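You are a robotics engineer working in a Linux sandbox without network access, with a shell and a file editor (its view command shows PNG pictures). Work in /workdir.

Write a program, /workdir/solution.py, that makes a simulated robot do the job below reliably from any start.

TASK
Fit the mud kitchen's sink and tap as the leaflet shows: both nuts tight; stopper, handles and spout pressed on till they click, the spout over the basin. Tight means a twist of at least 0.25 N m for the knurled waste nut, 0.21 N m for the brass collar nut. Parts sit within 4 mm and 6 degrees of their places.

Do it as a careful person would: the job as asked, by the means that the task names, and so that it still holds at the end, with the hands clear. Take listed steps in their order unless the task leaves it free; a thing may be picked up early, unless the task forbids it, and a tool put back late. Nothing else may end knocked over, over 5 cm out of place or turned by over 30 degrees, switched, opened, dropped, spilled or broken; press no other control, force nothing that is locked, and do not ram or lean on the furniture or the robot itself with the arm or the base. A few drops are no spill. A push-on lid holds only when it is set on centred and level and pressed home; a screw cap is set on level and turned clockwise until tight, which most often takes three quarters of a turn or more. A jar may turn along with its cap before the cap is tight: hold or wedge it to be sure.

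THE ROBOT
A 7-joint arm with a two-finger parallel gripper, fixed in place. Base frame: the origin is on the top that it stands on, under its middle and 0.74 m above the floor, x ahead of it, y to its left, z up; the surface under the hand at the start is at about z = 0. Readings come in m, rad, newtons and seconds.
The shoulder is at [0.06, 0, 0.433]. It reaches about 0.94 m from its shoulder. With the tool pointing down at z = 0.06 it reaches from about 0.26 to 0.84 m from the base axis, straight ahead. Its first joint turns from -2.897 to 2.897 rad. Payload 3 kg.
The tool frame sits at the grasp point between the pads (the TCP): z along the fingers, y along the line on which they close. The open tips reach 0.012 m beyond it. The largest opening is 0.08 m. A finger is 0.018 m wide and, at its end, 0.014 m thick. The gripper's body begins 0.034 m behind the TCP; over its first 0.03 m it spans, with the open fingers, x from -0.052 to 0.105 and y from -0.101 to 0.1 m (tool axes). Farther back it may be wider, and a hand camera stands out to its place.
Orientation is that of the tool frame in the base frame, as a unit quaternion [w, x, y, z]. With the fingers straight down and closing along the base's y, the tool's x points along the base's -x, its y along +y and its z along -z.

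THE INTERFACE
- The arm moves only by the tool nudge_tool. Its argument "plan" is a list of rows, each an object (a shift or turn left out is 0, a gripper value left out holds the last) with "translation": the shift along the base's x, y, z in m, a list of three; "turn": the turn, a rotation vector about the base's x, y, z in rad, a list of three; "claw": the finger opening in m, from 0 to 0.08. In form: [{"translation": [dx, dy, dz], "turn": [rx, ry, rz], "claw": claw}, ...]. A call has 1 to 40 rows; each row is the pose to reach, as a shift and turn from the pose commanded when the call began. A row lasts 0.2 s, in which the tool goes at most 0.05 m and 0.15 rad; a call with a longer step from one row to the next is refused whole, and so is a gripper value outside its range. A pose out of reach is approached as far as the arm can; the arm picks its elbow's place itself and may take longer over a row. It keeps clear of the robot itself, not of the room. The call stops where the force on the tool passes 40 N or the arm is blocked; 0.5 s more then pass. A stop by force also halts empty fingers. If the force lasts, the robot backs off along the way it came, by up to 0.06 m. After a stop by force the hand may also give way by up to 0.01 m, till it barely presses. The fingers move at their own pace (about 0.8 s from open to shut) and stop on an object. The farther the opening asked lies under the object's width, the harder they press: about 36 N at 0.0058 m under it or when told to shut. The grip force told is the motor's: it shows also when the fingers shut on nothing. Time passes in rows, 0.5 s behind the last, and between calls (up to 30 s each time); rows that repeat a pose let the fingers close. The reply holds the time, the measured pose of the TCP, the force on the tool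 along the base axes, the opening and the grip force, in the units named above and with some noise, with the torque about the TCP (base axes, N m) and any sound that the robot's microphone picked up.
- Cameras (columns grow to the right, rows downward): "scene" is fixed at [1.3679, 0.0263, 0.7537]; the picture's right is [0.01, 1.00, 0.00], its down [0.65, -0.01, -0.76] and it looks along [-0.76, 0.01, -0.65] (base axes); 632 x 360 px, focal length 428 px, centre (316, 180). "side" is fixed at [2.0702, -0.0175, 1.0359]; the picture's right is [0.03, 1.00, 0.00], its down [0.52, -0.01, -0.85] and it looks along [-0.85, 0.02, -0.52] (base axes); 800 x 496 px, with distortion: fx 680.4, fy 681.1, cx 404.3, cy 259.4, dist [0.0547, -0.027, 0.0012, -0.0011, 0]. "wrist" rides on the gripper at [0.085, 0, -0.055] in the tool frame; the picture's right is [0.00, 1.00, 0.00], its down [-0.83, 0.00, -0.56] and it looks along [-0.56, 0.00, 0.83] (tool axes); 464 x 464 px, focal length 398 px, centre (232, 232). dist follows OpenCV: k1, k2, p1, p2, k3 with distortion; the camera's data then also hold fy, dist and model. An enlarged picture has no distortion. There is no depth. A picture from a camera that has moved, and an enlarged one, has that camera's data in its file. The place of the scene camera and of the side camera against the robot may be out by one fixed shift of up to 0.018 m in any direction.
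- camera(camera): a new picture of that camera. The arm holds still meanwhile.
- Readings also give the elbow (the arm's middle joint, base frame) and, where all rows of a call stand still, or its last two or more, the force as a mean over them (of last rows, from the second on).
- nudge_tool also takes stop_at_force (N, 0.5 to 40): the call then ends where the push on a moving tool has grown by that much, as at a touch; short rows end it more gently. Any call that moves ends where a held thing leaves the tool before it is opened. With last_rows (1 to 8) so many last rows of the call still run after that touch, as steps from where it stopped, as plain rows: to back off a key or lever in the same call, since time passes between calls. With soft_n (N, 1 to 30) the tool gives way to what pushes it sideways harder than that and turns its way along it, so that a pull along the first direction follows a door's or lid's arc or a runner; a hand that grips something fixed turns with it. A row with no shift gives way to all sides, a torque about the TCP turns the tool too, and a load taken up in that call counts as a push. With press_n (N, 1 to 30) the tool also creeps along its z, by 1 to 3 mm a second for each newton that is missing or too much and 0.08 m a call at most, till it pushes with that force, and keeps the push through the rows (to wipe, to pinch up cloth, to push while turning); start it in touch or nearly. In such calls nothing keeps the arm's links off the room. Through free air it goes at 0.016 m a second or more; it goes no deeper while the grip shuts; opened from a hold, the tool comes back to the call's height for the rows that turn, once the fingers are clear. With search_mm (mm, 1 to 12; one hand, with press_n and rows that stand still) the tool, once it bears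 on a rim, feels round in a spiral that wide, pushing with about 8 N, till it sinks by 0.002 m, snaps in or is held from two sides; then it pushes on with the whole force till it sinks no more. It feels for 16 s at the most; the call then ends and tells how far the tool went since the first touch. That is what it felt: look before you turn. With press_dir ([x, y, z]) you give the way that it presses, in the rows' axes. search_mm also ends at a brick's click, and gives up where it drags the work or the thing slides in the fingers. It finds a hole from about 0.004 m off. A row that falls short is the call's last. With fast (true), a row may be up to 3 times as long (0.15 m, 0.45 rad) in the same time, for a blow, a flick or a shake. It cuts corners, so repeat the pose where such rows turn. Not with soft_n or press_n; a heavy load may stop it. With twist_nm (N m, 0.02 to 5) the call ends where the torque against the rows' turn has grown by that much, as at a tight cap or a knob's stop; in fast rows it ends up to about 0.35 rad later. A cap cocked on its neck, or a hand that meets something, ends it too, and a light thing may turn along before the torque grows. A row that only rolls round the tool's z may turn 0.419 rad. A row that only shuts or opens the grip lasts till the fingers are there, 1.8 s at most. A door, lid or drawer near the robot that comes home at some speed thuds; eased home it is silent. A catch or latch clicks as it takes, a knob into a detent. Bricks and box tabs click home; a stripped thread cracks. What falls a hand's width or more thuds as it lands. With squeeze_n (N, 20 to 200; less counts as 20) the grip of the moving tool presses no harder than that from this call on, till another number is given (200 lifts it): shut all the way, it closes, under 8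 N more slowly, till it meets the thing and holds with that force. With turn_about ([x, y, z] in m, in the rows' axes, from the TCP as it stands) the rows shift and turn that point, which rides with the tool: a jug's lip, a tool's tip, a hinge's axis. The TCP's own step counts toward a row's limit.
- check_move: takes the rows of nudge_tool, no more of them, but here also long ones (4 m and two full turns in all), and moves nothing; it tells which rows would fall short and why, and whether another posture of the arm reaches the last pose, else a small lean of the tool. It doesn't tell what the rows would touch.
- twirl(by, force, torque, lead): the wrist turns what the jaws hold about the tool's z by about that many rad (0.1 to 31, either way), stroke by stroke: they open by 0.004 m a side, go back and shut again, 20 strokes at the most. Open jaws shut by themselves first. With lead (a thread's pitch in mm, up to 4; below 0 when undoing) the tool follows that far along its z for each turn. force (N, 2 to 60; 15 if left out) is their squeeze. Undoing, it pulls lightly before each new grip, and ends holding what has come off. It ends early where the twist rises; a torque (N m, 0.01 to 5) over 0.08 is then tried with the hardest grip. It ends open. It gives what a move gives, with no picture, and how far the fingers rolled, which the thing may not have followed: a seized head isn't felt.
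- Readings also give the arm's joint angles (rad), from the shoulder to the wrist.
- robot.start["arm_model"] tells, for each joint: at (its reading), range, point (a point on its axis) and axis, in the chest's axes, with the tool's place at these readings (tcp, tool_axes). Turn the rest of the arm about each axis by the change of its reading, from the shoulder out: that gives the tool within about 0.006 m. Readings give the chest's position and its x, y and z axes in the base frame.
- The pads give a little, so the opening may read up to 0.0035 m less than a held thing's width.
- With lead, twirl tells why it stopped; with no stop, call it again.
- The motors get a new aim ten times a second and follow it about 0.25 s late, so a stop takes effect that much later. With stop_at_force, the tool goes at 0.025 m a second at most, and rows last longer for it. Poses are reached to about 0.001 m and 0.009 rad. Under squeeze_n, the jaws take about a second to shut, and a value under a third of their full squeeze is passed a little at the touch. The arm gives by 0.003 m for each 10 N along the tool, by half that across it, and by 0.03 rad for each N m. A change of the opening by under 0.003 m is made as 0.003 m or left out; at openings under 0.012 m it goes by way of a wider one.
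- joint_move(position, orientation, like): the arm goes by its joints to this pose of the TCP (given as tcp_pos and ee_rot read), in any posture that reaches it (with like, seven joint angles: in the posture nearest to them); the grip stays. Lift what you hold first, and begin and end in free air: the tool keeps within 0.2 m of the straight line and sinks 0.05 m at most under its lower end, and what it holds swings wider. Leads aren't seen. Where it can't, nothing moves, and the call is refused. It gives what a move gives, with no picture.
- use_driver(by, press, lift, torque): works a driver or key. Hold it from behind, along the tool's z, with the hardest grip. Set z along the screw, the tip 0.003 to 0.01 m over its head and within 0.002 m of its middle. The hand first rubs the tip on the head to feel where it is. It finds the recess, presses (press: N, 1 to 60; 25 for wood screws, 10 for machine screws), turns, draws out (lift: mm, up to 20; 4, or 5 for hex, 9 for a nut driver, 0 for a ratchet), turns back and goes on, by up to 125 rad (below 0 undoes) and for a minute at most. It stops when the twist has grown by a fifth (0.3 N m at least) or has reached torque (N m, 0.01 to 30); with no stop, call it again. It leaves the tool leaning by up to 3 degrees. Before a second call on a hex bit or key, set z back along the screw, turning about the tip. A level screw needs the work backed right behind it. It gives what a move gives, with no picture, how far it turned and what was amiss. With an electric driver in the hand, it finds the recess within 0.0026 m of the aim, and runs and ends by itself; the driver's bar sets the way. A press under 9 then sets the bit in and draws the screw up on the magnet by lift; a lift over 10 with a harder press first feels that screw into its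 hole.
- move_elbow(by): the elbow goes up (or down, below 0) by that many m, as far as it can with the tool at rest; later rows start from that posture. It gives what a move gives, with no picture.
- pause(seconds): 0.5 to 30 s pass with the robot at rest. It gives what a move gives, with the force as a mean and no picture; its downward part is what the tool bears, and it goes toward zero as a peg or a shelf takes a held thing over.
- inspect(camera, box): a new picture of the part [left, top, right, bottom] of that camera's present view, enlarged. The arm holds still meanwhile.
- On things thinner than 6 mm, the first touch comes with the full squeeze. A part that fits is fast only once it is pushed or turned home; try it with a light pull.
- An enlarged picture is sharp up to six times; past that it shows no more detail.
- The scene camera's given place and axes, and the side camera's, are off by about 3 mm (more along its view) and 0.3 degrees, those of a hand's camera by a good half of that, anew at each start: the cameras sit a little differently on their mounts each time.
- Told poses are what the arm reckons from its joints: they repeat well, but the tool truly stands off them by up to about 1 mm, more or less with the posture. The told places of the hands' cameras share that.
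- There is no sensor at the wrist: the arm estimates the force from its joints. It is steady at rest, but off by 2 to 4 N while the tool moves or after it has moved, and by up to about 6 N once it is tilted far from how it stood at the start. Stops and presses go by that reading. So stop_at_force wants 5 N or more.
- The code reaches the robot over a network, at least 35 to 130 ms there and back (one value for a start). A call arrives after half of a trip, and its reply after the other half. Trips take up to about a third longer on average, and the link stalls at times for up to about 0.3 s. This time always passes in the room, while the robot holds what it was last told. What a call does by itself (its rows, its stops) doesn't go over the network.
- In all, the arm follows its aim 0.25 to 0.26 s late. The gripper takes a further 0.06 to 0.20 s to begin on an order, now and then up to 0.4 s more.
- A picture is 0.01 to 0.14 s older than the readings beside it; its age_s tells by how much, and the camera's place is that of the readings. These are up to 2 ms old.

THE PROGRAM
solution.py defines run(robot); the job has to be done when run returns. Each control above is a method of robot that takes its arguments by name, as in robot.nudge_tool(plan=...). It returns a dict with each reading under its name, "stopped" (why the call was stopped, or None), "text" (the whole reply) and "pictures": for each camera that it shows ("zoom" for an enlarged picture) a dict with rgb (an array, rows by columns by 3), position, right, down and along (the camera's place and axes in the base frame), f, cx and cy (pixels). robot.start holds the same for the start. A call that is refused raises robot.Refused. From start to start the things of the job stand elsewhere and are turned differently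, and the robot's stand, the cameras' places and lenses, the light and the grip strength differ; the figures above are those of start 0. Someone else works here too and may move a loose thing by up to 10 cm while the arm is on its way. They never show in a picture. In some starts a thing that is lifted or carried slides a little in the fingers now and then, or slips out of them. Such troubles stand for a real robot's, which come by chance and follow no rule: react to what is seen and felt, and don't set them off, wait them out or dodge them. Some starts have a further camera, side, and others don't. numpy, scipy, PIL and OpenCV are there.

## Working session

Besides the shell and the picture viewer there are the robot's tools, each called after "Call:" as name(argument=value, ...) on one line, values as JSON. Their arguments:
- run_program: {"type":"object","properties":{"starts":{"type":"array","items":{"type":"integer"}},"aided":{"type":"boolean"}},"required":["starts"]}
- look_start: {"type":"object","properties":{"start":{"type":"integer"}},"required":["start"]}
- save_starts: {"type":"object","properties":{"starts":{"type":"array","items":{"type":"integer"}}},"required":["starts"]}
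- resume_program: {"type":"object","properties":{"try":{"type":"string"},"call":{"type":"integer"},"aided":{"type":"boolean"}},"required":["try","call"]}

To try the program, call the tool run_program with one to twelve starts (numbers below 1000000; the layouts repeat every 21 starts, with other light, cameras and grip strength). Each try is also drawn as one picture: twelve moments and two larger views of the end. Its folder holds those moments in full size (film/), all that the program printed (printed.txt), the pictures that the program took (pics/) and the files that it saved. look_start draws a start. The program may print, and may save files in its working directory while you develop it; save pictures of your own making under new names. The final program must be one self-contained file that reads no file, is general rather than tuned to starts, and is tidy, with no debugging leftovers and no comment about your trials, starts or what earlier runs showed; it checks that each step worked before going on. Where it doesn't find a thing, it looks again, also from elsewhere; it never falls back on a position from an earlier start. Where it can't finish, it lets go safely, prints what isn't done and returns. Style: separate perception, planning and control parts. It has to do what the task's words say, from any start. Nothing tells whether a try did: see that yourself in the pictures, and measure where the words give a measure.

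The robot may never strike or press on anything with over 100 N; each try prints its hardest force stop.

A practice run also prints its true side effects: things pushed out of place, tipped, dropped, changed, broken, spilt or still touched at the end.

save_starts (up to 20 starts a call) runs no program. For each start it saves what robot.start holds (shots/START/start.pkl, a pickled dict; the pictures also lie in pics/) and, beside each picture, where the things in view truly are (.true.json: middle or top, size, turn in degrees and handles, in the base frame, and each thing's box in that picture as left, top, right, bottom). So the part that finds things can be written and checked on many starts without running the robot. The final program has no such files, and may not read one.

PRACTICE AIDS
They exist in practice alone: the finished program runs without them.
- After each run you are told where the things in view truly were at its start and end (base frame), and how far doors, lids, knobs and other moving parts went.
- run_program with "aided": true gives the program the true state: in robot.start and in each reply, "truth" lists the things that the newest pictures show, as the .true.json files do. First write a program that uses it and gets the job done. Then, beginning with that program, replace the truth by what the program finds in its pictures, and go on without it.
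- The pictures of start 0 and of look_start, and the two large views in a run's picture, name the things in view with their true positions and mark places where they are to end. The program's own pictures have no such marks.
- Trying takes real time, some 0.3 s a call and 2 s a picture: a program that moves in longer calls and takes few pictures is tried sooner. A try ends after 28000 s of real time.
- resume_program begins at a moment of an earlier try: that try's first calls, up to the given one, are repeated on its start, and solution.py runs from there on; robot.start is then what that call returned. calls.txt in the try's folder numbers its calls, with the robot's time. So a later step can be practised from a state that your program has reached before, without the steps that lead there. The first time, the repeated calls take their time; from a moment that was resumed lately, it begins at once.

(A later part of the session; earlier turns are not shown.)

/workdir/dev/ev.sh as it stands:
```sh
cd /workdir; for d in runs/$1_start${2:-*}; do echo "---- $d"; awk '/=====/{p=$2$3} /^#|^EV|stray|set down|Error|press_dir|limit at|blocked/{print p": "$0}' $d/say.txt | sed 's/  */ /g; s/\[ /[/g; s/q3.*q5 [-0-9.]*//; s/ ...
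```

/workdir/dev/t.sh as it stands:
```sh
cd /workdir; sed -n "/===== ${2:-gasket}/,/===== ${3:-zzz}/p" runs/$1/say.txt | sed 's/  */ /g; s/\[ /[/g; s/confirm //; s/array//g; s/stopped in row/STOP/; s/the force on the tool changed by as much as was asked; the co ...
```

Call:
run_program(starts=[33,34,35,36,37,38,39,40,42,43,44,45], aided=true)

```text
start 33: the program ran to its end; ended at 927 s after 414 calls; force stops 0; side effects: none; picture: runs/065_start33/film.png
truly, at the start (base frame, m): small steel basin middle [0.767, 0.463, 0.031], turned 166.0 degrees; red waste seal middle [0.661, 0.203, 0.018], turned 179.0 degrees; black tap gasket middle [0.096, 0.305, 0.023], turned 176.0 degrees; chrome tap bridge middle [0.095, 0.399, 0.01], turned -175.0 degrees; knurled waste nut middle [0.794, 0.271, 0.009], turned 157.0 degrees; black sink stopper middle [0.802, 0.164, 0.015], turned -173.0 degrees; brass collar nut middle [0.196, 0.556, 0.007], turned -150.0 degrees; red tap handle middle [0.22, 0.472, 0.013], turned 146.0 degrees; blue tap handle middle [0.011, 0.513, 0.013], turned -134.0 degrees; swan neck spout middle [0.034, 0.26, 0.069], turned 86.0 degrees; leaflet middle [0.415, 0.017, 0.133], turned -174.0 degrees; ribbed seal rest middle [0.661, 0.203, 0.008], turned 179.0 degrees
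truly, at the end (base frame, m): small steel basin middle [0.449, 0.435, 0.067], turned -131.0 degrees; red waste seal middle [0.45, 0.434, 0.041], turned 171.0 degrees; black tap gasket middle [0.451, 0.299, 0.097], turned 180.0 degrees; chrome tap bridge middle [0.45, 0.298, 0.109], turned 180.0 degrees; knurled waste nut middle [0.45, 0.434, 0.052], turned -155.0 degrees; black sink stopper middle [0.45, 0.434, 0.069], turned -150.0 degrees; brass collar nut middle [0.45, 0.298, 0.126], turned 36.0 degrees; red tap handle middle [0.508, 0.298, 0.135], turned 90.0 degrees; blue tap handle middle [0.392, 0.298, 0.135], turned -180.0 degrees; swan neck spout middle [0.45, 0.339, 0.193], turned 179.0 degrees; leaflet middle [0.415, 0.017, 0.133], turned -174.0 degrees

start 34: the program ran to its end; ended at 1099 s after 458 calls; force stops 0; side effects: none; picture: runs/065_start34/film.png
truly, at the start (base frame, m): small steel basin middle [0.745, 0.461, 0.031], turned 158.0 degrees; red waste seal middle [0.689, 0.212, 0.018], turned -148.0 degrees; black tap gasket middle [0.158, 0.32, 0.023], turned 172.0 degrees; chrome tap bridge middle [0.127, 0.412, 0.01], turned -179.0 degrees; knurled waste nut middle [0.785, 0.189, 0.009], turned 162.0 degrees; black sink stopper middle [0.853, 0.192, 0.015], turned -176.0 degrees; brass collar nut middle [0.231, 0.472, 0.007], turned -160.0 degrees; red tap handle middle [0.144, 0.521, 0.013], turned 178.0 degrees; blue tap handle middle [0.071, 0.52, 0.013], turned -144.0 degrees; swan neck spout middle [0.092, 0.28, 0.069], turned 82.0 degrees; tap parts board middle [0.135, 0.302, 0.015], turned 172.0 degrees; leaflet middle [0.381, 0.052, 0.133], turned 177.0 degrees
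truly, at the end (base frame, m): small steel basin middle [0.451, 0.435, 0.067], turned -158.0 degrees; red waste seal middle [0.45, 0.434, 0.041], turned -122.0 degrees; black tap gasket middle [0.45, 0.299, 0.097], turned 180.0 degrees; chrome tap bridge middle [0.449, 0.298, 0.109], turned -180.0 degrees; knurled waste nut middle [0.45, 0.434, 0.052], turned 86.0 degrees; black sink stopper middle [0.45, 0.434, 0.069], turned 94.0 degrees; brass collar nut middle [0.45, 0.298, 0.126], turned 103.0 degrees; red tap handle middle [0.508, 0.298, 0.135], turned 90.0 degrees; blue tap handle middle [0.392, 0.298, 0.135], turned -180.0 degrees; swan neck spout middle [0.45, 0.339, 0.193], turned 179.0 degrees; leaflet middle [0.381, 0.052, 0.133], turned 177.0 degrees; tap parts board middle [0.135, 0.302, 0.015], turned 172.0 degrees

start 35: the program ran to its end; ended at 947 s after 410 calls; force stops 0; side effects: none; picture: runs/065_start35/film.png
truly, at the start (base frame, m): small steel basin middle [0.792, 0.426, 0.031], turned 180.0 degrees; red waste seal middle [0.697, 0.281, 0.018], turned 176.0 degrees; black tap gasket middle [0.099, 0.305, 0.023], turned 179.0 degrees; chrome tap bridge middle [0.149, 0.411, 0.01], turned 170.0 degrees; knurled waste nut middle [0.778, 0.197, 0.009], turned 151.0 degrees; black sink stopper middle [0.781, 0.283, 0.015], turned -146.0 degrees; brass collar nut middle [0.232, 0.503, 0.007], turned 172.0 degrees; red tap handle middle [0.158, 0.511, 0.013], turned 151.0 degrees; blue tap handle middle [0.059, 0.489, 0.013], turned -160.0 degrees; swan neck spout middle [0.039, 0.257, 0.069], turned 89.0 degrees; tap parts board middle [0.079, 0.285, 0.015], turned 179.0 degrees
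truly, at the end (base frame, m): small steel basin middle [0.451, 0.435, 0.067], turned -179.0 degrees; red waste seal middle [0.449, 0.434, 0.041], turned -146.0 degrees; black tap gasket middle [0.45, 0.298, 0.097], turned -179.0 degrees; chrome tap bridge middle [0.449, 0.299, 0.109], turned -180.0 degrees; knurled waste nut middle [0.45, 0.434, 0.052], turned -168.0 degrees; black sink stopper middle [0.45, 0.434, 0.069], turned -168.0 degrees; brass collar nut middle [0.45, 0.298, 0.126], turned 121.0 degrees; red tap handle middle [0.508, 0.298, 0.135], turned 90.0 degrees; blue tap handle middle [0.392, 0.298, 0.135], turned 179.0 degrees; swan neck spout middle [0.451, 0.339, 0.193], turned 179.0 degrees; leaflet middle [0.447, 0.048, 0.133], turned -170.0 degrees

start 36: the program ran to its end; ended at 1101 s after 411 calls; force stops 0; side effects: none; picture: runs/065_start36/film.png
truly, at the start (base frame, m): small steel basin middle [0.881, -0.267, 0.031], turned 146.0 degrees; red waste seal middle [0.627, -0.355, 0.018], turned 140.0 degrees; black tap gasket middle [0.297, 0.131, 0.023], turned 143.0 degrees; chrome tap bridge middle [0.359, 0.197, 0.01], turned 136.0 degrees; knurled waste nut middle [0.689, -0.424, 0.009], turned 153.0 degrees; black sink stopper middle [0.71, -0.333, 0.015], turned 129.0 degrees; brass collar nut middle [0.515, 0.252, 0.007], turned 133.0 degrees; red tap handle middle [0.441, 0.261, 0.013], turned 138.0 degrees; blue tap handle middle [0.298, 0.31, 0.013], turned 149.0 degrees; swan neck spout middle [0.22, 0.127, 0.069], turned 54.0 degrees; leaflet middle [0.33, -0.233, 0.133], turned 132.0 degrees; tap parts board middle [0.268, 0.126, 0.015], turned 143.0 degrees; ribbed seal rest middle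 [0.627, -0.355, 0.008], turned 140.0 degrees
truly, at the end (base frame, m): small steel basin middle [0.626, -0.01, 0.067], turned 174.0 degrees; red waste seal middle [0.625, -0.011, 0.041], turned 179.0 degrees; black tap gasket middle [0.529, -0.108, 0.097], turned 136.0 degrees; chrome tap bridge middle [0.528, -0.107, 0.109], turned 135.0 degrees; knurled waste nut middle [0.625, -0.011, 0.052], turned 108.0 degrees; black sink stopper middle [0.625, -0.011, 0.069], turned -163.0 degrees; brass collar nut middle [0.529, -0.107, 0.126], turned -95.0 degrees; red tap handle middle [0.57, -0.148, 0.135], turned 135.0 degrees; blue tap handle middle [0.488, -0.066, 0.135], turned 135.0 degrees; swan neck spout middle [0.558, -0.078, 0.193], turned 135.0 degrees; leaflet middle [0.33, -0.233, 0.133], turned 132.0 degrees

start 37: the program ran to its end; ended at 966 s after 424 calls; force stops 0; side effects: none; picture: runs/065_start37/film.png
truly, at the start (base frame, m): small steel basin middle [0.436, -0.708, 0.031], turned 102.0 degrees; red waste seal middle [0.276, -0.613, 0.018], turned 86.0 degrees; black tap gasket middle [0.321, -0.051, 0.023], turned 95.0 degrees; chrome tap bridge middle [0.436, 0.002, 0.01], turned 90.0 degrees; knurled waste nut middle [0.201, -0.628, 0.009], turned 79.0 degrees; black sink stopper middle [0.202, -0.727, 0.015], turned 84.0 degrees; brass collar nut middle [0.521, -0.098, 0.007], turned 125.0 degrees; red tap handle middle [0.535, -0.028, 0.013], turned 68.0 degrees; blue tap handle middle [0.505, 0.102, 0.013], turned 120.0 degrees; swan neck spout middle [0.267, 0.003, 0.069], turned 5.0 degrees
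truly, at the end (base frame, m): small steel basin middle [0.435, -0.351, 0.067], turned -144.0 degrees; red waste seal middle [0.434, -0.35, 0.041], turned 100.0 degrees; black tap gasket middle [0.298, -0.351, 0.097], turned 91.0 degrees; chrome tap bridge middle [0.298, -0.35, 0.109], turned 90.0 degrees; knurled waste nut middle [0.434, -0.35, 0.052], turned 51.0 degrees; black sink stopper middle [0.434, -0.35, 0.069], turned 62.0 degrees; brass collar nut middle [0.298, -0.35, 0.126], turned -115.0 degrees; red tap handle middle [0.298, -0.408, 0.135], turned 0.0 degrees; blue tap handle middle [0.298, -0.292, 0.135], turned 90.0 degrees; swan neck spout middle [0.339, -0.35, 0.193], turned 91.0 degrees; leaflet middle [0.025, -0.44, 0.133], turned 84.0 degrees; tap parts board middle [0.298, -0.033, 0.015], turned 95.0 degrees

start 38: the program ran to its end; ended at 1038 s after 423 calls; force stops 0; side effects: none; picture: runs/065_start38/film.png
truly, at the start (base frame, m): small steel basin middle [0.86, 0.315, 0.031], turned 179.0 degrees; red waste seal middle [0.71, 0.083, 0.018], turned -145.0 degrees; black tap gasket middle [0.303, 0.068, 0.023], turned 167.0 degrees; chrome tap bridge middle [0.211, 0.212, 0.01], turned 153.0 degrees; knurled waste nut middle [0.822, 0.026, 0.009], turned 163.0 degrees; black sink stopper middle [0.803, 0.089, 0.015], turned -173.0 degrees; brass collar nut middle [0.248, 0.408, 0.007], turned 155.0 degrees; red tap handle middle [0.229, 0.317, 0.013], turned 159.0 degrees; blue tap handle middle [0.047, 0.323, 0.013], turned -128.0 degrees; swan neck spout middle [0.234, 0.034, 0.069], turned 78.0 degrees; leaflet middle [0.59, -0.145, 0.133], turned 178.0 degrees; tap parts board middle [0.278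, 0.052, 0.015], turned 167.0 degrees
truly, at the end (base frame, m): small steel basin middle [0.498, 0.285, 0.067], turned -69.0 degrees; red waste seal middle [0.5, 0.284, 0.041], turned -165.0 degrees; black tap gasket middle [0.5, 0.148, 0.097], turned -179.0 degrees; chrome tap bridge middle [0.5, 0.148, 0.109], turned -180.0 degrees; knurled waste nut middle [0.5, 0.284, 0.052], turned -35.0 degrees; black sink stopper middle [0.5, 0.284, 0.069], turned -172.0 degrees; brass collar nut middle [0.5, 0.148, 0.126], turned 0.0 degrees; red tap handle middle [0.558, 0.148, 0.135], turned 90.0 degrees; blue tap handle middle [0.442, 0.148, 0.135], turned 90.0 degrees; swan neck spout middle [0.5, 0.189, 0.193], turned 179.0 degrees; tap parts board middle [0.278, 0.052, 0.015], turned 168.0 degrees

start 39: the program ran to its end; ended at 1142 s after 479 calls; force stops 1, the hardest at 40 N; side effects: none; picture: runs/065_start39/film.png
truly, at the start (base frame, m): small steel basin middle [0.446, -0.655, 0.031], turned 81.0 degrees; red waste seal middle [0.282, -0.637, 0.018], turned 94.0 degrees; black tap gasket middle [0.278, -0.048, 0.023], turned 61.0 degrees; chrome tap bridge middle [0.42, -0.051, 0.01], turned 97.0 degrees; knurled waste nut middle [0.222, -0.724, 0.009], turned 92.0 degrees; black sink stopper middle [0.235, -0.793, 0.015], turned 127.0 degrees; brass collar nut middle [0.536, -0.144, 0.007], turned 60.0 degrees; red tap handle middle [0.495, -0.05, 0.013], turned 75.0 degrees; blue tap handle middle [0.51, 0.1, 0.013], turned 88.0 degrees; swan neck spout middle [0.264, 0.027, 0.069], turned -29.0 degrees; tap parts board middle [0.27, -0.021, 0.015], turned 61.0 degrees
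truly, at the end (base frame, m): small steel basin middle [0.434, -0.351, 0.067], turned 125.0 degrees; red waste seal middle [0.434, -0.35, 0.041], turned 75.0 degrees; black tap gasket middle [0.298, -0.351, 0.097], turned -90.0 degrees; chrome tap bridge middle [0.298, -0.35, 0.109], turned 90.0 degrees; knurled waste nut middle [0.434, -0.35, 0.052], turned 97.0 degrees; black sink stopper middle [0.434, -0.35, 0.069], turned 14.0 degrees; brass collar nut middle [0.298, -0.35, 0.126], turned -63.0 degrees; red tap handle middle [0.298, -0.408, 0.135], turned 0.0 degrees; blue tap handle middle [0.298, -0.292, 0.135], turned 0.0 degrees; swan neck spout middle [0.339, -0.35, 0.193], turned 90.0 degrees; leaflet middle [0.119, -0.392, 0.133], turned 89.0 degrees

start 40: the program ran to its end; ended at 1115 s after 481 calls; force stops 0; side effects: none; picture: runs/065_start40/film.png
truly, at the start (base frame, m): small steel basin middle [0.447, -0.714, 0.031], turned 91.0 degrees; red waste seal middle [0.358, -0.562, 0.018], turned 81.0 degrees; black tap gasket middle [0.309, -0.066, 0.023], turned 100.0 degrees; chrome tap bridge middle [0.407, -0.012, 0.01], turned 79.0 degrees; knurled waste nut middle [0.268, -0.691, 0.009], turned 70.0 degrees; black sink stopper middle [0.204, -0.789, 0.015], turned 93.0 degrees; brass collar nut middle [0.451, -0.145, 0.007], turned 120.0 degrees; red tap handle middle [0.549, -0.129, 0.013], turned 73.0 degrees; blue tap handle middle [0.522, 0.022, 0.013], turned 100.0 degrees; swan neck spout middle [0.25, -0.016, 0.069], turned 10.0 degrees; leaflet middle [0.069, -0.45, 0.133], turned 78.0 degrees; ribbed seal rest middle [0.358, -0.562, 0.008], turned 81.0 degrees
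truly, at the end (base frame, m): small steel basin middle [0.433, -0.351, 0.067], turned -160.0 degrees; red waste seal middle [0.434, -0.35, 0.041], turned 54.0 degrees; black tap gasket middle [0.299, -0.351, 0.097], turned 90.0 degrees; chrome tap bridge middle [0.298, -0.351, 0.109], turned 90.0 degrees; knurled waste nut middle [0.434, -0.35, 0.052], turned 135.0 degrees; black sink stopper middle [0.434, -0.35, 0.069], turned 139.0 degrees; brass collar nut middle [0.298, -0.35, 0.126], turned -59.0 degrees; red tap handle middle [0.298, -0.408, 0.135], turned 0.0 degrees; blue tap handle middle [0.298, -0.292, 0.135], turned 0.0 degrees; swan neck spout middle [0.339, -0.35, 0.193], turned 90.0 degrees; leaflet middle [0.069, -0.45, 0.133], turned 78.0 degrees; tap parts board middle [0.284, -0.05, 0.015], turned 100.0 degrees

start 42: the program ran to its end; ended at 1060 s after 447 calls; force stops 0; side effects: none; picture: runs/065_start42/film.png
truly, at the start (base frame, m): small steel basin middle [0.781, -0.14, 0.031], turned 110.0 degrees; red waste seal middle [0.585, -0.215, 0.018], turned 102.0 degrees; black tap gasket middle [0.225, 0.234, 0.023], turned 144.0 degrees; chrome tap bridge middle [0.345, 0.259, 0.01], turned 130.0 degrees; knurled waste nut middle [0.656, -0.338, 0.009], turned 125.0 degrees; black sink stopper middle [0.641, -0.425, 0.015], turned 119.0 degrees; brass collar nut middle [0.462, 0.253, 0.007], turned 104.0 degrees; red tap handle middle [0.438, 0.324, 0.013], turned 130.0 degrees; blue tap handle middle [0.285, 0.379, 0.013], turned 152.0 degrees; swan neck spout middle [0.149, 0.23, 0.069], turned 54.0 degrees; leaflet middle [0.343, -0.255, 0.133], turned 146.0 degrees; ribbed seal rest middle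 [0.585, -0.215, 0.008], turned 102.0 degrees
truly, at the end (base frame, m): small steel basin middle [0.556, 0.061, 0.067], turned 155.0 degrees; red waste seal middle [0.554, 0.059, 0.041], turned 84.0 degrees; black tap gasket middle [0.459, -0.037, 0.097], turned 135.0 degrees; chrome tap bridge middle [0.457, -0.036, 0.109], turned 135.0 degrees; knurled waste nut middle [0.554, 0.059, 0.052], turned -49.0 degrees; black sink stopper middle [0.554, 0.059, 0.069], turned -151.0 degrees; brass collar nut middle [0.458, -0.037, 0.126], turned -86.0 degrees; red tap handle middle [0.499, -0.078, 0.135], turned 46.0 degrees; blue tap handle middle [0.417, 0.004, 0.135], turned 45.0 degrees; swan neck spout middle [0.488, -0.008, 0.193], turned 135.0 degrees; leaflet middle [0.343, -0.255, 0.133], turned 146.0 degrees

start 43: the program ran to its end; ended at 982 s after 419 calls; force stops 0; side effects: none; picture: runs/065_start43/film.png
truly, at the start (base frame, m): small steel basin middle [0.472, -0.658, 0.031], turned 96.0 degrees; red waste seal middle [0.276, -0.578, 0.018], turned 87.0 degrees; black tap gasket middle [0.291, -0.041, 0.023], turned 70.0 degrees; chrome tap bridge middle [0.432, -0.095, 0.01], turned 93.0 degrees; knurled waste nut middle [0.303, -0.688, 0.009], turned 89.0 degrees; black sink stopper middle [0.179, -0.766, 0.015], turned 66.0 degrees; brass collar nut middle [0.564, -0.124, 0.007], turned 97.0 degrees; red tap handle middle [0.507, -0.076, 0.013], turned 86.0 degrees; blue tap handle middle [0.469, 0.054, 0.013], turned 124.0 degrees; swan neck spout middle [0.266, 0.031, 0.069], turned -20.0 degrees; leaflet middle [0.081, -0.482, 0.133], turned 100.0 degrees; ribbed seal rest middle [0.276, -0.578, 0.008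], turned 87.0 degrees
truly, at the end (base frame, m): small steel basin middle [0.434, -0.35, 0.067], turned 145.0 degrees; red waste seal middle [0.434, -0.35, 0.041], turned 79.0 degrees; black tap gasket middle [0.299, -0.351, 0.097], turned 90.0 degrees; chrome tap bridge middle [0.298, -0.349, 0.109], turned 90.0 degrees; knurled waste nut middle [0.434, -0.35, 0.052], turned 14.0 degrees; black sink stopper middle [0.434, -0.35, 0.069], turned 66.0 degrees; brass collar nut middle [0.298, -0.35, 0.126], turned -2.0 degrees; red tap handle middle [0.298, -0.408, 0.135], turned 0.0 degrees; blue tap handle middle [0.298, -0.292, 0.135], turned 90.0 degrees; swan neck spout middle [0.339, -0.35, 0.193], turned 90.0 degrees; leaflet middle [0.081, -0.482, 0.133], turned 100.0 degrees

start 44: the program ran to its end; ended at 986 s after 425 calls; force stops 0; side effects: none; picture: runs/065_start44/film.png
truly, at the start (base frame, m): small steel basin middle [0.455, -0.698, 0.031], turned 82.0 degrees; red waste seal middle [0.259, -0.626, 0.018], turned 97.0 degrees; black tap gasket middle [0.31, -0.025, 0.023], turned 89.0 degrees; chrome tap bridge middle [0.389, -0.038, 0.01], turned 89.0 degrees; knurled waste nut middle [0.21, -0.712, 0.009], turned 93.0 degrees; black sink stopper middle [0.266, -0.779, 0.015], turned 58.0 degrees; brass collar nut middle [0.469, -0.094, 0.007], turned 79.0 degrees; red tap handle middle [0.453, -0.027, 0.013], turned 75.0 degrees; blue tap handle middle [0.527, 0.027, 0.013], turned 116.0 degrees; swan neck spout middle [0.263, 0.036, 0.069], turned -1.0 degrees; leaflet middle [0.077, -0.448, 0.133], turned 99.0 degrees; ribbed seal rest middle [0.259, -0.626, 0.008], turned 97.0 degrees
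truly, at the end (base frame, m): small steel basin middle [0.434, -0.35, 0.067], turned 80.0 degrees; red waste seal middle [0.434, -0.35, 0.041], turned 136.0 degrees; black tap gasket middle [0.298, -0.351, 0.097], turned 90.0 degrees; chrome tap bridge middle [0.298, -0.351, 0.109], turned 90.0 degrees; knurled waste nut middle [0.434, -0.35, 0.052], turned 8.0 degrees; black sink stopper middle [0.434, -0.35, 0.069], turned 57.0 degrees; brass collar nut middle [0.298, -0.35, 0.126], turned -56.0 degrees; red tap handle middle [0.298, -0.408, 0.135], turned 0.0 degrees; blue tap handle middle [0.298, -0.292, 0.135], turned 90.0 degrees; swan neck spout middle [0.339, -0.35, 0.193], turned 91.0 degrees; leaflet middle [0.077, -0.448, 0.133], turned 99.0 degrees

start 45: the program ran to its end; ended at 1389 s after 435 calls; force stops 0; side effects: none; picture: runs/065_start45/film.png
truly, at the start (base frame, m): small steel basin middle [0.859, -0.238, 0.031], turned 123.0 degrees; red waste seal middle [0.679, -0.317, 0.018], turned 125.0 degrees; black tap gasket middle [0.302, 0.146, 0.023], turned 140.0 degrees; chrome tap bridge middle [0.407, 0.187, 0.01], turned 141.0 degrees; knurled waste nut middle [0.608, -0.372, 0.009], turned 102.0 degrees; black sink stopper middle [0.795, -0.41, 0.015], turned 138.0 degrees; brass collar nut middle [0.53, 0.168, 0.007], turned 125.0 degrees; red tap handle middle [0.461, 0.255, 0.013], turned 99.0 degrees; blue tap handle middle [0.399, 0.343, 0.013], turned 159.0 degrees; swan neck spout middle [0.225, 0.146, 0.069], turned 50.0 degrees
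truly, at the end (base frame, m): small steel basin middle [0.625, -0.01, 0.067], turned -175.0 degrees; red waste seal middle [0.625, -0.011, 0.041], turned 127.0 degrees; black tap gasket middle [0.374, 0.148, 0.01], turned 148.0 degrees; chrome tap bridge middle [0.407, 0.187, 0.01], turned 141.0 degrees; knurled waste nut middle [0.625, -0.011, 0.052], turned 13.0 degrees; black sink stopper middle [0.625, -0.011, 0.069], turned 71.0 degrees; brass collar nut middle [0.53, 0.168, 0.007], turned 125.0 degrees; red tap handle middle [0.461, 0.255, 0.013], turned 99.0 degrees; blue tap handle middle [0.399, 0.343, 0.013], turned 159.0 degrees; swan neck spout middle [0.225, 0.146, 0.069], turned 51.0 degrees; tap parts board middle [0.273, 0.143, 0.015], turned 140.0 degrees; leaflet middle [0.33, -0.246, 0.133], turned 150.0 degrees
```

```bash
cd /workdir; sh dev/ev.sh 065
```

```text
---- runs/065_start33
---- runs/065_start34
collarnut: # a move was stopped: row 6: the held thing left the tool
collarnut: * 316 stray collar nut 0.88 mid [231. 475.7 6.2] tilt 0 true [231.0, 475.0, 7.0] tilt 0
---- runs/065_start35
---- runs/065_start36
---- runs/065_start37
redhandle: # the red handle is no longer where it was
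redhandle: * 322 stray red handle 0.78 mid [538.4 40.9 13.8] tilt 2 true [539.0, 41.0, 13.0] tilt 0
---- runs/065_start38
gasket: # no way is free
---- runs/065_start39
wastenut: # the waste nut is no longer where it was
wastenut: * 121 stray waste nut 0.91 mid [219.9 -670.1 9.4] tilt 0 true [220.0, -670.0, 9.0] tilt 0
spout: 473 nudge 19 {'saf': 19.302006379936202} t1130 [299. -349.9 215.6] F [0.7, -0.9, 3.0] w 0.0158  heard: snap row 11:  limit at 40 N 
---- runs/065_start40
bridge: # the bridge is no longer where it was
bridge: * 292 stray bridge 0.93 mid [462. -1.8 10.2] tilt 180 true [462.0, -1.0, 10.0] tilt 0
---- runs/065_start42
wastenut: # a move was stopped: row 6: the held thing left the tool
wastenut: * 118 stray waste nut 0.84 mid [654.6 -337.8 8.6] tilt 1 true [655.0, -337.0, 9.0] tilt 0
---- runs/065_start43
---- runs/065_start44
---- runs/065_start45
stopper: 168 nudge 4 {'press_n': 10, 'search_mm': 3.0, 'press_dir': [0, 0, -1]} t393 [625.1 -10.5 85. ] F [-0.2, -1.0, -0.9] w 0.0148  the tool went s
gasket: # a move was stopped: row 7: the held thing left the tool
gasket: * 218 stray gasket 0.91 mid [373.5 147.9 9.6] tilt 166 true [374.0, 148.0, 10.0] tilt 15
gasket: # the gasket could not be gripped where it lay
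gasket: * 233 stray gasket 0.92 mid [373.4 147.9 9.7] tilt 167 true [374.0, 148.0, 10.0] tilt 15
gasket: # the gasket could not be gripped where it lay
gasket: * 249 stray gasket 0.92 mid [373.4 147.8 9.8] tilt 168 true [374.0, 148.0, 10.0] tilt 15
gasket: # the gasket could not be gripped where it lay
gasket: * 264 stray gasket 0.92 mid [373.4 147.6 9.9] tilt 167 true [374.0, 148.0, 10.0] tilt 15
gasket: # the gasket could not be gripped where it lay
gasket: * 280 stray gasket 0.92 mid [373.4 147.7 9.7] tilt 12 true [374.0, 148.0, 10.0] tilt 15
gasket: # the gasket could not be gripped where it lay
gasket: * 295 stray gasket 0.92 mid [373.5 147.7 10.2] tilt 14 true [374.0, 148.0, 10.0] tilt 15
gasket: # the gasket could not be gripped where it lay
gasket: * 311 stray gasket 0.92 mid [373.3 147.7 9.6] tilt 166 true [374.0, 148.0, 10.0] tilt 15
gasket: # the gasket could not be gripped where it lay
gasket: * 326 stray gasket 0.92 mid [373.5 147.8 9.9] tilt 166 true [374.0, 148.0, 10.0] tilt 15
gasket: # the gasket could not be gripped where it lay
gasket: * 342 stray gasket 0.92 mid [373.5 147.8 9.9] tilt 167 true [374.0, 148.0, 10.0] tilt 15
gasket: # the gasket could not be gripped where it lay
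gasket: * 357 stray gasket 0.90 mid [373.4 147.8 9.7] tilt 166 true [374.0, 148.0, 10.0] tilt 15
gasket: # the gasket could not be gripped where it lay
gasket: * 372 stray gasket 0.92 mid [373.5 147.8 9.4] tilt 166 true [374.0, 148.0, 10.0] tilt 15
gasket: # the gasket could not be gripped where it lay
gasket: * 387 stray gasket 0.92 mid [373.4 147.8 9.8] tilt 166 true [374.0, 148.0, 10.0] tilt 15
gasket: # the gasket could not be gripped where it lay
gasket: * 403 stray gasket 0.92 mid [373.4 147.8 9.6] tilt 167 true [374.0, 148.0, 10.0] tilt 15
gasket: # the gasket could not be gripped where it lay
gasket: * 418 stray gasket 0.91 mid [373.8 147.7 9.8] tilt 167 true [374.0, 148.0, 10.0] tilt 15
gasket: # the gasket could not be gripped where it lay
gasket: * 434 stray gasket 0.90 mid [373.5 147.6 9.5] tilt 167 true [374.0, 148.0, 10.0] tilt 15
gasket: # the gasket could not be gripped where it lay
gasket: # the gasket could not be fitted; not done: gasket, bridge, collar nut, red handle, blue handle, spout
```

```bash
cd /workdir; sh dev/t.sh 065_start45 gasket | head -150
```

```text
===== gasket
 188 4 t423 [612.3 -34.6 172.3] F [-0.4, 0.1, -1.3] w 0.056 
 189 23 t429 [343.9 116.1 90.1] F [-0.4, -0.6, -0.6] w 0.056 
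 190 1 t430 [339.5 113.5 86. ] F [-0.2, -0.1, -0.3] w 0.056 
* 192 gasket sup 0.82 col 0.90 [301.8 146. 20. ] d [-0.7 -0.5 0. ] r [0. 0. 0.001]
 193 3 t433 [340.4 113.8 66.1] F [-0.6, -0.5, 0.4] w 0.056 
 194 8 {'saf': 10} t435 [339.3 113.7 26.1] F [-0.6, -0.3, 0.0] w 0.056 
* 196 gasket sup 0.77 col 0.96 [301.9 145.8 20. ] d [-0.2 0.1 0. ] r [0. 0. -0.]
 197 4 t438 [339.4 113.7 26.2] F [-0.7, -0.3, 0.3] w 0.0368 
 198 6 t440 [339.7 113.5 66.2] F [0.0, 0.1, -1.2] w 0.0368 
* 200 gasket sup 0.84 col 0.94 [302.2 145.5 60.1] d [0.1 0.5 0.2] r [0.003 -0.002 -0.003]
 201 17 t446 [419.4 117.7 200.9] F [-1.0, -0.4, -0.9] w 0.0  STOP 7: the held thing left the tool; the commanded pose is now the measured on
# a move was stopped: STOP 7: the held thing left the tool; the commanded pose is now the measured one; trying again
 202 9 {'saf': 28} t448 [419.3 117.3 240.7] F [-0.8, 0.5, -1.1] w 0.0 
# the gasket is not in the fingers
 205 7 t452 [363.8 186.7 357.8] F [-0.2, -0.5, -1.5] w 0.08 
 206 joint 0 t453 [363.5 187. 357.2] F [-0.9, -0.1, -1.1] w 0.08 
* 208 search spout 0.51 (([192. , 173.6, 10.4]), -40)
 209 23 t466 [355. 232.3 251.1] F [-0.7, -0.6, 0.7] w 0.08 
 210 9 t468 [374.7 219.7 227.9] F [-2.3, 0.3, 0.0] w 0.08 
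 213 16 t473 [347.6 138.4 237.3] F [-0.5, -0.8, 0.5] w 0.08 
 216 17 t478 [427.3 100. 227.6] F [-0.4, -1.2, 0.0] w 0.08 
* 218 stray gasket 0.91 mid [373.5 147.9 9.6] tilt 166 true [374.0, 148.0, 10.0] tilt 15
# the gasket could not be gripped where it lay; trying again
 219 8 {'saf': 28} t512 [426.8 99.7 268.2] F [-0.9, -1.0, -0.6] w 0.08 
 220 7 t514 [355.5 184.9 356.4] F [-0.8, -1.3, -2.4] w 0.08 
* 222 search spout 0.50 (([191.4, 173.4, 10.4]), -40)
 223 23 t526 [352.5 232.9 253. ] F [-1.3, -0.9, 0.0] w 0.08 
 224 9 t529 [373.4 221. 227.7] F [-0.7, 0.0, -0.2] w 0.08 
 225 joint 0 t530 [373.3 221.1 227.9] F [-0.1, 0.1, -0.4] w 0.08 
 228 17 t536 [346.4 138.3 237.2] F [-1.0, -0.2, 0.4] w 0.08 
 231 17 t541 [426. 99.8 228.1] F [-1.1, 0.7, -0.6] w 0.08 
* 233 stray gasket 0.92 mid [373.4 147.9 9.7] tilt 167 true [374.0, 148.0, 10.0] tilt 15
# the gasket could not be gripped where it lay; trying again
 234 9 {'saf': 28} t575 [425.6 99.9 267.8] F [-1.0, -0.2, -1.0] w 0.08 
 235 7 t577 [355.5 185.8 357.3] F [-0.5, -1.2, -1.0] w 0.08 
* 237 search spout 0.51 (([191.5, 173.1, 10.4]), -40)
 238 23 t589 [353. 232.6 253. ] F [-1.0, -0.3, 0.2] w 0.08 
 239 9 t591 [374.1 219.5 227.2] F [-0.8, 0.3, 0.6] w 0.08 
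 240 joint 0 t592 [374.2 220.8 227.9] F [-1.0, -0.8, -0.1] w 0.08 
 243 17 t598 [346.6 138.2 237.8] F [-0.5, 0.3, -0.3] w 0.08 
 246 17 t604 [426.5 99.7 228.2] F [-1.2, 0.4, -1.3] w 0.08 
 247 joint 0 t605 [426.6 99.7 228.1] F [-0.9, 0.3, -0.5] w 0.08 
* 249 stray gasket 0.92 mid [373.4 147.8 9.8] tilt 168 true [374.0, 148.0, 10.0] tilt 15
# the gasket could not be gripped where it lay; trying again
 250 8 {'saf': 28} t638 [426.3 99.7 267.6] F [-1.0, 0.1, -1.4] w 0.08 
 251 7 t640 [355.3 185.1 357.1] F [-1.5, -1.7, -2.4] w 0.08 
 252 joint 0 t642 [355.2 185.2 356.7] F [-1.0, -1.6, -0.6] w 0.08 
* 254 search spout 0.50 (([191.2, 173.9, 10.4]), -40)
 255 23 t654 [352.7 233.6 251.3] F [-0.7, -1.2, 0.3] w 0.08 
 256 8 t656 [373.6 221.4 227.7] F [-0.8, -0.2, 0.0] w 0.08 
 259 17 t662 [345.9 139. 238.2] F [-0.8, -0.2, 0.0] w 0.08 
 262 17 t667 [426.4 100.7 227.8] F [-0.6, 0.3, 0.5] w 0.08 
* 264 stray gasket 0.92 mid [373.4 147.6 9.9] tilt 167 true [374.0, 148.0, 10.0] tilt 15
# the gasket could not be gripped where it lay; trying again
 265 9 {'saf': 28} t701 [426.5 100.1 267.3] F [0.0, -0.1, -0.3] w 0.08 
 266 7 t703 [355.6 184.9 357.6] F [0.3, -1.5, -1.2] w 0.08 
* 268 search spout 0.53 (([191.4, 173.1, 10.4]), -40)
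 269 23 t715 [353.2 233.1 253. ] F [-0.1, -1.1, -0.4] w 0.08 
 270 9 t717 [373.9 220.9 227.4] F [-0.6, 0.0, -0.2] w 0.08 
 271 joint 0 t718 [374.5 221.2 228.3] F [-0.6, -0.2, 0.3] w 0.08 
 274 17 t724 [347.1 137.9 237.6] F [0.0, -0.2, -0.7] w 0.08 
 277 17 t729 [426.3 99.7 227.8] F [-1.2, -0.2, -0.1] w 0.08 
 278 joint 0 t731 [427.1 99.6 227.9] F [-0.6, 0.1, 0.5] w 0.08 
* 280 stray gasket 0.92 mid [373.4 147.7 9.7] tilt 12 true [374.0, 148.0, 10.0] tilt 15
# the gasket could not be gripped where it lay; trying again
 281 9 {'saf': 28} t764 [426.7 100. 268. ] F [-0.8, -1.2, -1.1] w 0.08 
 282 7 t766 [355.4 184.3 356.8] F [-0.1, -1.3, -1.2] w 0.08 
 283 joint 0 t768 [355.4 185.1 357.3] F [0.5, -0.4, -1.0] w 0.08 
* 285 search spout 0.50 (([191.6, 173.5, 10.4]), -40)
 286 23 t779 [352. 233. 251.1] F [-1.8, -0.5, 0.1] w 0.08 
 287 9 t781 [373. 221.3 227.5] F [-0.4, 0.3, -1.2] w 0.08 
 290 17 t787 [347. 139. 238.4] F [0.4, 0.4, 0.0] w 0.08 
 293 17 t792 [427. 100.8 227.7] F [-1.4, 1.0, -0.4] w 0.08 
* 295 stray gasket 0.92 mid [373.5 147.7 10.2] tilt 14 true [374.0, 148.0, 10.0] tilt 15
# the gasket could not be gripped where it lay; trying again
 296 9 {'saf': 28} t826 [426.3 101. 268. ] F [0.1, 0.5, -1.6] w 0.08 
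 297 7 t828 [355.3 184.4 357.2] F [-1.0, -1.2, -1.7] w 0.08 
* 299 search spout 0.51 (([191.7, 173.8, 10.4]), -40)
 300 23 t840 [354.3 232.6 252.8] F [-0.7, -0.1, 0.9] w 0.08 
 301 9 t842 [373.9 221.1 227.3] F [-1.5, -0.8, 0.2] w 0.08 
 302 joint 0 t844 [374.1 221.3 227.8] F [-1.3, -0.7, 0.5] w 0.08 
 305 17 t849 [346.9 138.5 238.2] F [-1.3, -0.7, 0.2] w 0.08 
 308 17 t854 [427.8 100.4 226.9] F [-0.5, -0.2, -1.4] w 0.08 
 309 joint 0 t856 [427. 100.2 228.3] F [-0.1, -0.7, -1.5] w 0.08 
* 311 stray gasket 0.92 mid [373.3 147.7 9.6] tilt 166 true [374.0, 148.0, 10.0] tilt 15
# the gasket could not be gripped where it lay; trying again
 312 9 {'saf': 28} t890 [426.8 100.3 268.4] F [-0.2, -0.4, -1.4] w 0.08 
 313 7 t892 [355.1 184.5 356.8] F [-1.8, -1.8, -2.0] w 0.08 
 314 joint 0 t893 [354.7 185.3 357.4] F [-1.5, -1.7, -1.2] w 0.08 
* 316 search spout 0.50 (([191.7, 173.2, 10.4]), -40)
 317 23 t905 [353. 232.3 249.9] F [0.2, -0.9, -0.6] w 0.08 
 318 8 t907 [374.4 219.8 227.4] F [-1.1, 0.8, -0.3] w 0.08 
 321 17 t912 [346.6 138.3 237.6] F [-0.1, 0.1, -0.9] w 0.08 
 324 17 t918 [426.8 99.2 228.3] F [-0.7, 0.3, -0.5] w 0.08 
* 326 stray gasket 0.92 mid [373.5 147.8 9.9] tilt 166 true [374.0, 148.0, 10.0] tilt 15
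# the gasket could not be gripped where it lay; trying again
 327 9 {'saf': 28} t951 [427.3 99. 268.5] F [-2.2, 0.5, -1.0] w 0.08 
 328 7 t954 [354.8 185.2 356.9] F [-0.3, -1.6, -2.6] w 0.08 
* 330 search spout 0.50 (([191.7, 173.2, 10.4]), -40)
 331 23 t965 [351.7 232.8 253.1] F [-1.2, 0.8, 1.7] w 0.08 
 332 9 t968 [372.4 221.3 227.9] F [-0.3, 0.0, 0.4] w 0.08 
 333 joint 0 t969 [372.4 221.2 227.8] F [-0.2, -0.1, -0.1] w 0.08 
 336 17 t974 [346.1 139.6 238.3] F [-0.4, -0.6, -0.3] w 0.08 
 339 17 t980 [425.9 100.3 227.6] F [-0.8, 0.0, -0.5] w 0.08 
 340 joint 0 t981 [426. 100.4 227.5] F [-1.3, -0.3, -0.4] w 0.08 
* 342 stray gasket 0.92 mid [373.5 147.8 9.9] tilt 167 true [374.0, 148.0, 10.0] tilt 15
# the gasket could not be gripped where it lay; trying again
 343 9 {'saf': 28} t1015 [425.6 100.8 267.7] F [-1.5, -0.6, -1.4] w 0.08 
 344 7 t1017 [355.7 185.2 357. ] F [-1.4, -1.3, -1.9] w 0.08 
 345 joint 0 t1019 [355.4 185.3 357.1] F [-0.3, -1.5, -1.7] w 0.08 
* 347 search spout 0.50 (([192.4, 173.1, 10.4]), -40)
 348 23 t1030 [352.9 232.4 250.6] F [-0.2, -0.4, -0.2] w 0.08 
 349 8 t1033 [374.5 220.5 227.5] F [-0.6, 0.1, 0.7] w 0.08 
 352 17 t1038 [347.4 139. 237.3] F [-1.2, 0.3, 0.1] w 0.08 
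 355 17 t1044 [426.7 99.6 228.7] F [-0.9, -0.2, -0.3] w 0.08 
* 357 stray gasket 0.90 mid [373.4 147.8 9.7] tilt 166 true [374.0, 148.0, 10.0] tilt 15
# the gasket could not be gripped where it lay; trying again
 358 9 {'saf': 28} t1077 [427.1 99.5 268.3] F [0.0, -0.2, -1.1] w 0.08 
 359 7 t1079 [354.9 185.2 357.4] F [-0.4, -1.5, -1.3] w 0.08 
* 361 search spout 0.51 (([191.7, 173.2, 10.4]), -40)
 362 23 t1091 [353.5 233.1 252.8] F [-1.2, -0.2, 0.7] w 0.08 
 363 9 t1094 [373.6 220.5 227.8] F [-0.5, 0.5, -0.1] w 0.08 
 364 joint 0 t1095 [373.5 220.7 227.9] F [-0.8, 0.3, 0.0] w 0.08 
 367 17 t1100 [347. 138.3 237.9] F [0.0, -0.3, 1.0] w 0.08 
 370 17 t1106 [426.9 99.4 227.6] F [-1.0, -0.6, -0.5] w 0.08 
* 372 stray gasket 0.92 mid [373.5 147.8 9.4] tilt 166 true [374.0, 148.0, 10.0] tilt 15
# the gasket could not be gripped where it lay; trying again
 373 9 {'saf': 28} t1139 [426.9 99.2 267.6] F [-0.2, -0.6, -0.4] w 0.08 
 374 7 t1141 [354.7 185.2 356.8] F [-0.5, -0.9, -1.9] w 0.08 
* 376 search spout 0.51 (([191.4, 173.5, 10.4]), -40)
 377 23 t1153 [353.6 232.9 253.6] F [-1.3, -0.5, -0.3] w 0.08 
 378 9 t1155 [374. 221.2 227.6] F [-1.1, 1.2, 0.4] w 0.08 
 379 joint 0 t1157 [374.1 221. 228.1] F [0.1, 0.6, 0.0] w 0.08 
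 382 17 t1162 [346.2 139. 237.4] F [0.0, -0.3, 0.1] w 0.08 
 385 17 t1167 [426.6 99.9 228.2] F [-0.4, 0.2, 0.9] w 0.08 
* 387 stray gasket 0.92 mid [373.4 147.8 9.8] tilt 166 true [374.0, 148.0, 10.0] tilt 15
# the gasket could not be gripped where it lay; trying again
 388 9 {'saf': 28} t1201 [427.1 100.3 268.8] F [-0.1, -1.0, -1.6] w 0.08 
 389 7 t1203 [354.6 184.7 356.4] F [0.1, -1.0, -2.1] w 0.08 
* 391 search spout 0.50 (([191.9, 173.4, 10.4]), -40)
 392 23 t1215 [352.8 233.3 253.9] F [-0.5, 0.1, 0.7] w 0.08 
 393 9 t1217 [373.1 222.3 227.2] F [-0.8, -0.5, 0.8] w 0.08 
 394 joint 0 t1219 [373.2 221.3 228.3] F [-1.0, 0.0, 0.4] w 0.08 
 397 17 t1224 [346.7 138.9 236.9] F [0.0, 0.8, 0.1] w 0.08 
 400 17 t1229 [425.9 100.8 228.3] F [-1.7, 0.6, 0.4] w 0.08 
 401 joint 0 t1231 [426.1 100.7 227.5] F [-1.3, 0.2, -0.2] w 0.08 
* 403 stray gasket 0.92 mid [373.4 147.8 9.6] tilt 167 true [374.0, 148.0, 10.0] tilt 15
# the gasket could not be gripped where it lay; trying again
 404 9 {'saf': 28} t1264 [425.8 100.5 267.9] F [-0.5, 0.7, -0.9] w 0.08 
```

```bash
cd /workdir/dev; python ov.py 065 45 215 218 2>&1 | tail -3; cat dbg.py; cat ov.py | head -40; cat ../src/d_finders.py | sed -n '/^class Scene/,$p'
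```

```text
"""state after the survey of a record"""
from util import *
import prog
class Rep:
    Refused=RuntimeError
    def __init__(s,r,n): d=calls(r,n); s.start=d['start']; s.c=d['calls']; s.i=0
    def __getattr__(s,name):
        def f(**k):
            nm,_,r=s.c[s.i]; s.i+=1; assert nm==name,(s.i,nm,name)
            if isinstance(r,Exception): raise r
            return r
        return f
prog.note=lambda *a:None
def surveyed(r,n,done=0):
    f=Fitter(Rep(r,n)); f.survey()
    for nm in list(PARTS)[:done]: f.scene.parts[nm]=f.scene.seat(nm)
    return f
"""ov.py run start call[:name][:z] ... : overlays of the noted fits"""
from util import *
import os
r,n=int(sys.argv[1]),int(sys.argv[2]); N=pickle.load(open(f'/workdir/runs/{r:03d}_start{n}/notes.pkl','rb'))
Vs={v.n:v for v in views(r,n)}; ims=[]
for a in sys.argv[3:]:
    zoom=a.endswith('z'); raw=a.startswith('r'); c=int(a.strip('zr')); v=Vs[c]; items=[]
    for e in N:
        if e[0]==c and e[1]!='calib':
            v.camera=e[3][-1]; items.append((WORKTOP if e[1]=='worktop' else SHAPES[e[1]],e[2]))
    crop=(v.project(spot(items[0][1],z=items[0][0].top/2)),120) if zoom and items else None
    im=overlay(v,[] if raw else items,1,crop); cv2.putText(im,a,(5,20),0,0.6,(255,0,255),2); ims.append(im)
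sheet(ims,min(4,len(ims)),0.85 if len(ims)>3 else 1)
class Scene:
    """What has been seen: the worktop, the leaflet, the wooden rests and the parts."""

    def __init__(self):
        self.worktop = None
        self.parts = {}
        self.others = {"unexplored": [box((-2000, 2000), (-2000, 2000), (0, 280))]}
        self.last_seen = {}       # where the parts that are missing were last
        self.bare_spots = []      # places on the table that parts were handed out on

    def solids(self, without=None):
        parts = [SHAPES[name].solids_at(frame) for name, frame in self.parts.items() if name != without]
        return sum([*self.others.values(), *parts], [TABLE])

    def screens(self, without=None):
        return [solid for key, solids in self.others.items() if key != "unexplored" for solid in solids] + [
            solid for name, frame in self.parts.items() if name != without for solid in SHAPES[name].solids_at(frame)]

    def set_worktop(self, frame):
        self.worktop, self.others["worktop"] = frame, WORKTOP.solids_at(frame)

    def seat(self, name, height=None):
        x, y, z = PARTS[name].seat
        return self.worktop @ level(np.array([x, y, z if height is None else height]) * MM, PARTS[name].turn)

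    def offset(self, name):
        """How far the part is from its seat: sideways, upwards and by its angle."""
        frame, period = inv(self.seat(name)) @ self.parts[name], SHAPES[name].period
        turn = abs(wrap(yaw_of(frame), period)) if period else 0
        return apart(place(frame), 0), frame[2, 3], max(tilt_of(frame), turn)

    def is_set_on(self, name):
        if name not in self.parts:
            return False
        part, (aside, above, angle) = PARTS[name], self.offset(name)
        low = above < (part.set_on - part.seat[2] + 3) * MM
        return low and (aside < 0.02 if name == "basin" else aside < 4 * MM and angle < 0.15 + part.askew)

    def is_home(self, name):
        """The seal may still sit up its tube; the nut takes it down."""
        aside, above, angle = self.offset(name)
        return self.is_set_on(name) and aside < 4 * MM and (name == "seal" or above < 3 * MM and angle < 0.07)

    def lose(self, name):
        if name in self.parts:
            self.last_seen[name] = spot(self.parts.pop(name), *SHAPES[name].ball[0])

    def in_bounds(self, points):
        x, y, _ = np.moveaxis(carry(inv(self.worktop), points), -1, 0)
        return (np.abs(x + 0.13) < 0.33) & (np.abs(y) < 0.65)

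    def on_table(self, points):
        free = distance_to(self.others["worktop"] + self.others.get("leaflet", []), points * (1, 1, 0), 0.01) > 0.008
        return free & (apart(points, place(self.worktop)) > 0.12) & self.in_bounds(points)

    def put(self, name, frame):
        """Notes where a part is, and with it the wooden rest that it may be on."""
        self.parts[name] = frame
        if tilt_of(frame) < 0.1 and abs(frame[2, 3] - REST_HEIGHT.get(name, -1)) < 3 * MM:
            if name == "seal":
                self.others["seal rest"] = [solid.at(level(place(frame) * (1, 1, 0))) for solid in SEAL_REST]
            if name == "spout":
                board = level(place(frame), yaw_of(frame)) @ pose(-place(SPOUT_ON_BOARD))
                self.others["board"] = [solid.at(board) for solid in BOARD]

    def find_standing(self, name, views, possible):
        """The likeliest pose for a part that stands as it was handed out, and its merit."""
        screens = self.others["worktop"] + self.others.get("leaflet", [])
        if name != "spout":
            return find_part(SHAPES[name], views, REST_HEIGHT.get(name, 0), screens, possible)
        board, merit = find_part(BOARD_WITH_SPOUT, views, 0, screens, possible)
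        return None if board is None else board @ SPOUT_ON_BOARD, merit

    def find_handed_out(self, name, views):
        """Looks all over the views for a part that stands as it was handed out."""
        frame, merit = self.find_standing(name, views, self.on_table)
        note("search", name, merit, frame)
        if merit < (0.45 if name == "spout" else 0.55):
            return False
        self.put(name, frame)
        if name not in REST_HEIGHT:
            self.bare_spots.append(place(frame))
        return True

    def stray_colour(self, name, view):
        """Where the view shows the part's colour, other than on the things that are known."""
        hidden = view.covered(self.others["leaflet"] + ROBOT_STAND, pose()) | (view.finger_mask() > 0)
        hidden |= ~view.table_mask() & ~view.covered(self.others["worktop"], pose())
        things = [[solid] for solid in self.others["worktop"]]
        things += [self.others[key] for key in ("board", "seal rest") if key in self.others]
        things += [SHAPES[other].solids_at(frame) for other, frame in self.parts.items() if other != name]
        colour = np.where(hidden, np.float32(NEUTRAL), view.colour(SHAPES[name].colour) * view.foreign(things))
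        for _, mask, width, _ in patches(view, colour):
            if width > 6 * SHAPES[name].ball[1]:
                colour[mask] = NEUTRAL
        return colour

    def leads(self, name, view):
        """The places where the view may show a missing part, the likeliest first."""
        leads, radius = [], SHAPES[name].ball[1]
        for pixel, _, width, side in patches(view, self.stray_colour(name, view)):
            if width > 0.7 * radius and side > 0.25 * radius:
                ray = np.linspace(place(view.camera), view.on_level(pixel, 0), 200)
                point = ray[np.argmax(distance_to(self.solids(name), ray, 0.02) < 0.01)]
                if self.in_bounds(point):
                    away = apart(point, self.last_seen.get(name, point))
                    leads.append((abs(np.log(width / (2.4 * radius))) + away / 0.3, point))
        return [point for _, point in sorted(leads, key=lambda lead: lead[0])]

    def find_stray(self, name, target, views):
        """Looks for a part in views from round the target. It may have fallen over or onto something."""
        shape = SHAPES[name]
        colours = [self.stray_colour(name, view) for view in views]
        standing, _ = self.find_standing(name, views, lambda points: apart(points, target) < 2 * shape.ball[1])
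        guesses = [] if standing is None else [standing]
        frame, merit = find_lying(shape, target, views, colours, self.screens(name), guesses)
        note("stray", name, merit, frame, views)
        if merit < 0.5:
            return False
        frame = shape.squared(frame)
        for height in (0, REST_HEIGHT["seal"]) if name == "seal" else (0,):
            if frame[2, 2] > np.cos(0.08) and abs(frame[2, 3] - height) < 2.5 * MM:
                frame = level(np.r_[place(frame)[:2], height], yaw_of(frame))
        self.put(name, frame)
        return True

    def accept(self, name, views, frame, support):
        """Notes a part at a fitted pose if its edges and its colour bear that out."""
        colour = max(colour_share(SHAPES[name], frame, view, self.screens(name)) for view in views)
        note("confirm", name, support, colour, frame, self.parts[name], None, views)
        if support < 0.4 or colour < 0.3 * ramp(support, 0.75, 0.55):     # glare may hide the colour
            return False
        self.parts[name] = frame
        return True

    def confirm(self, name, views, leeway, search=None):
        """Looks for a part about where it was last known."""
        return self.accept(name, views, *fit(SHAPES[name], self.parts[name], views, leeway, None, self.screens(name),
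                                             search))

    def confirm_held(self, name, view, grip):
        """Looks for a part that was taken in that grip."""
        return self.accept(name, [view], *find_held(name, view.tool @ inv(grip), view, self.screens(name)))

    def is_still_there(self, name, view, leeway):
        """A view in which something stands before the part says nothing against it."""
        hidden = not outlines_of(SHAPES[name], self.parts[name], [view], self.screens(name))
        return hidden or self.confirm(name, [view], leeway)
```

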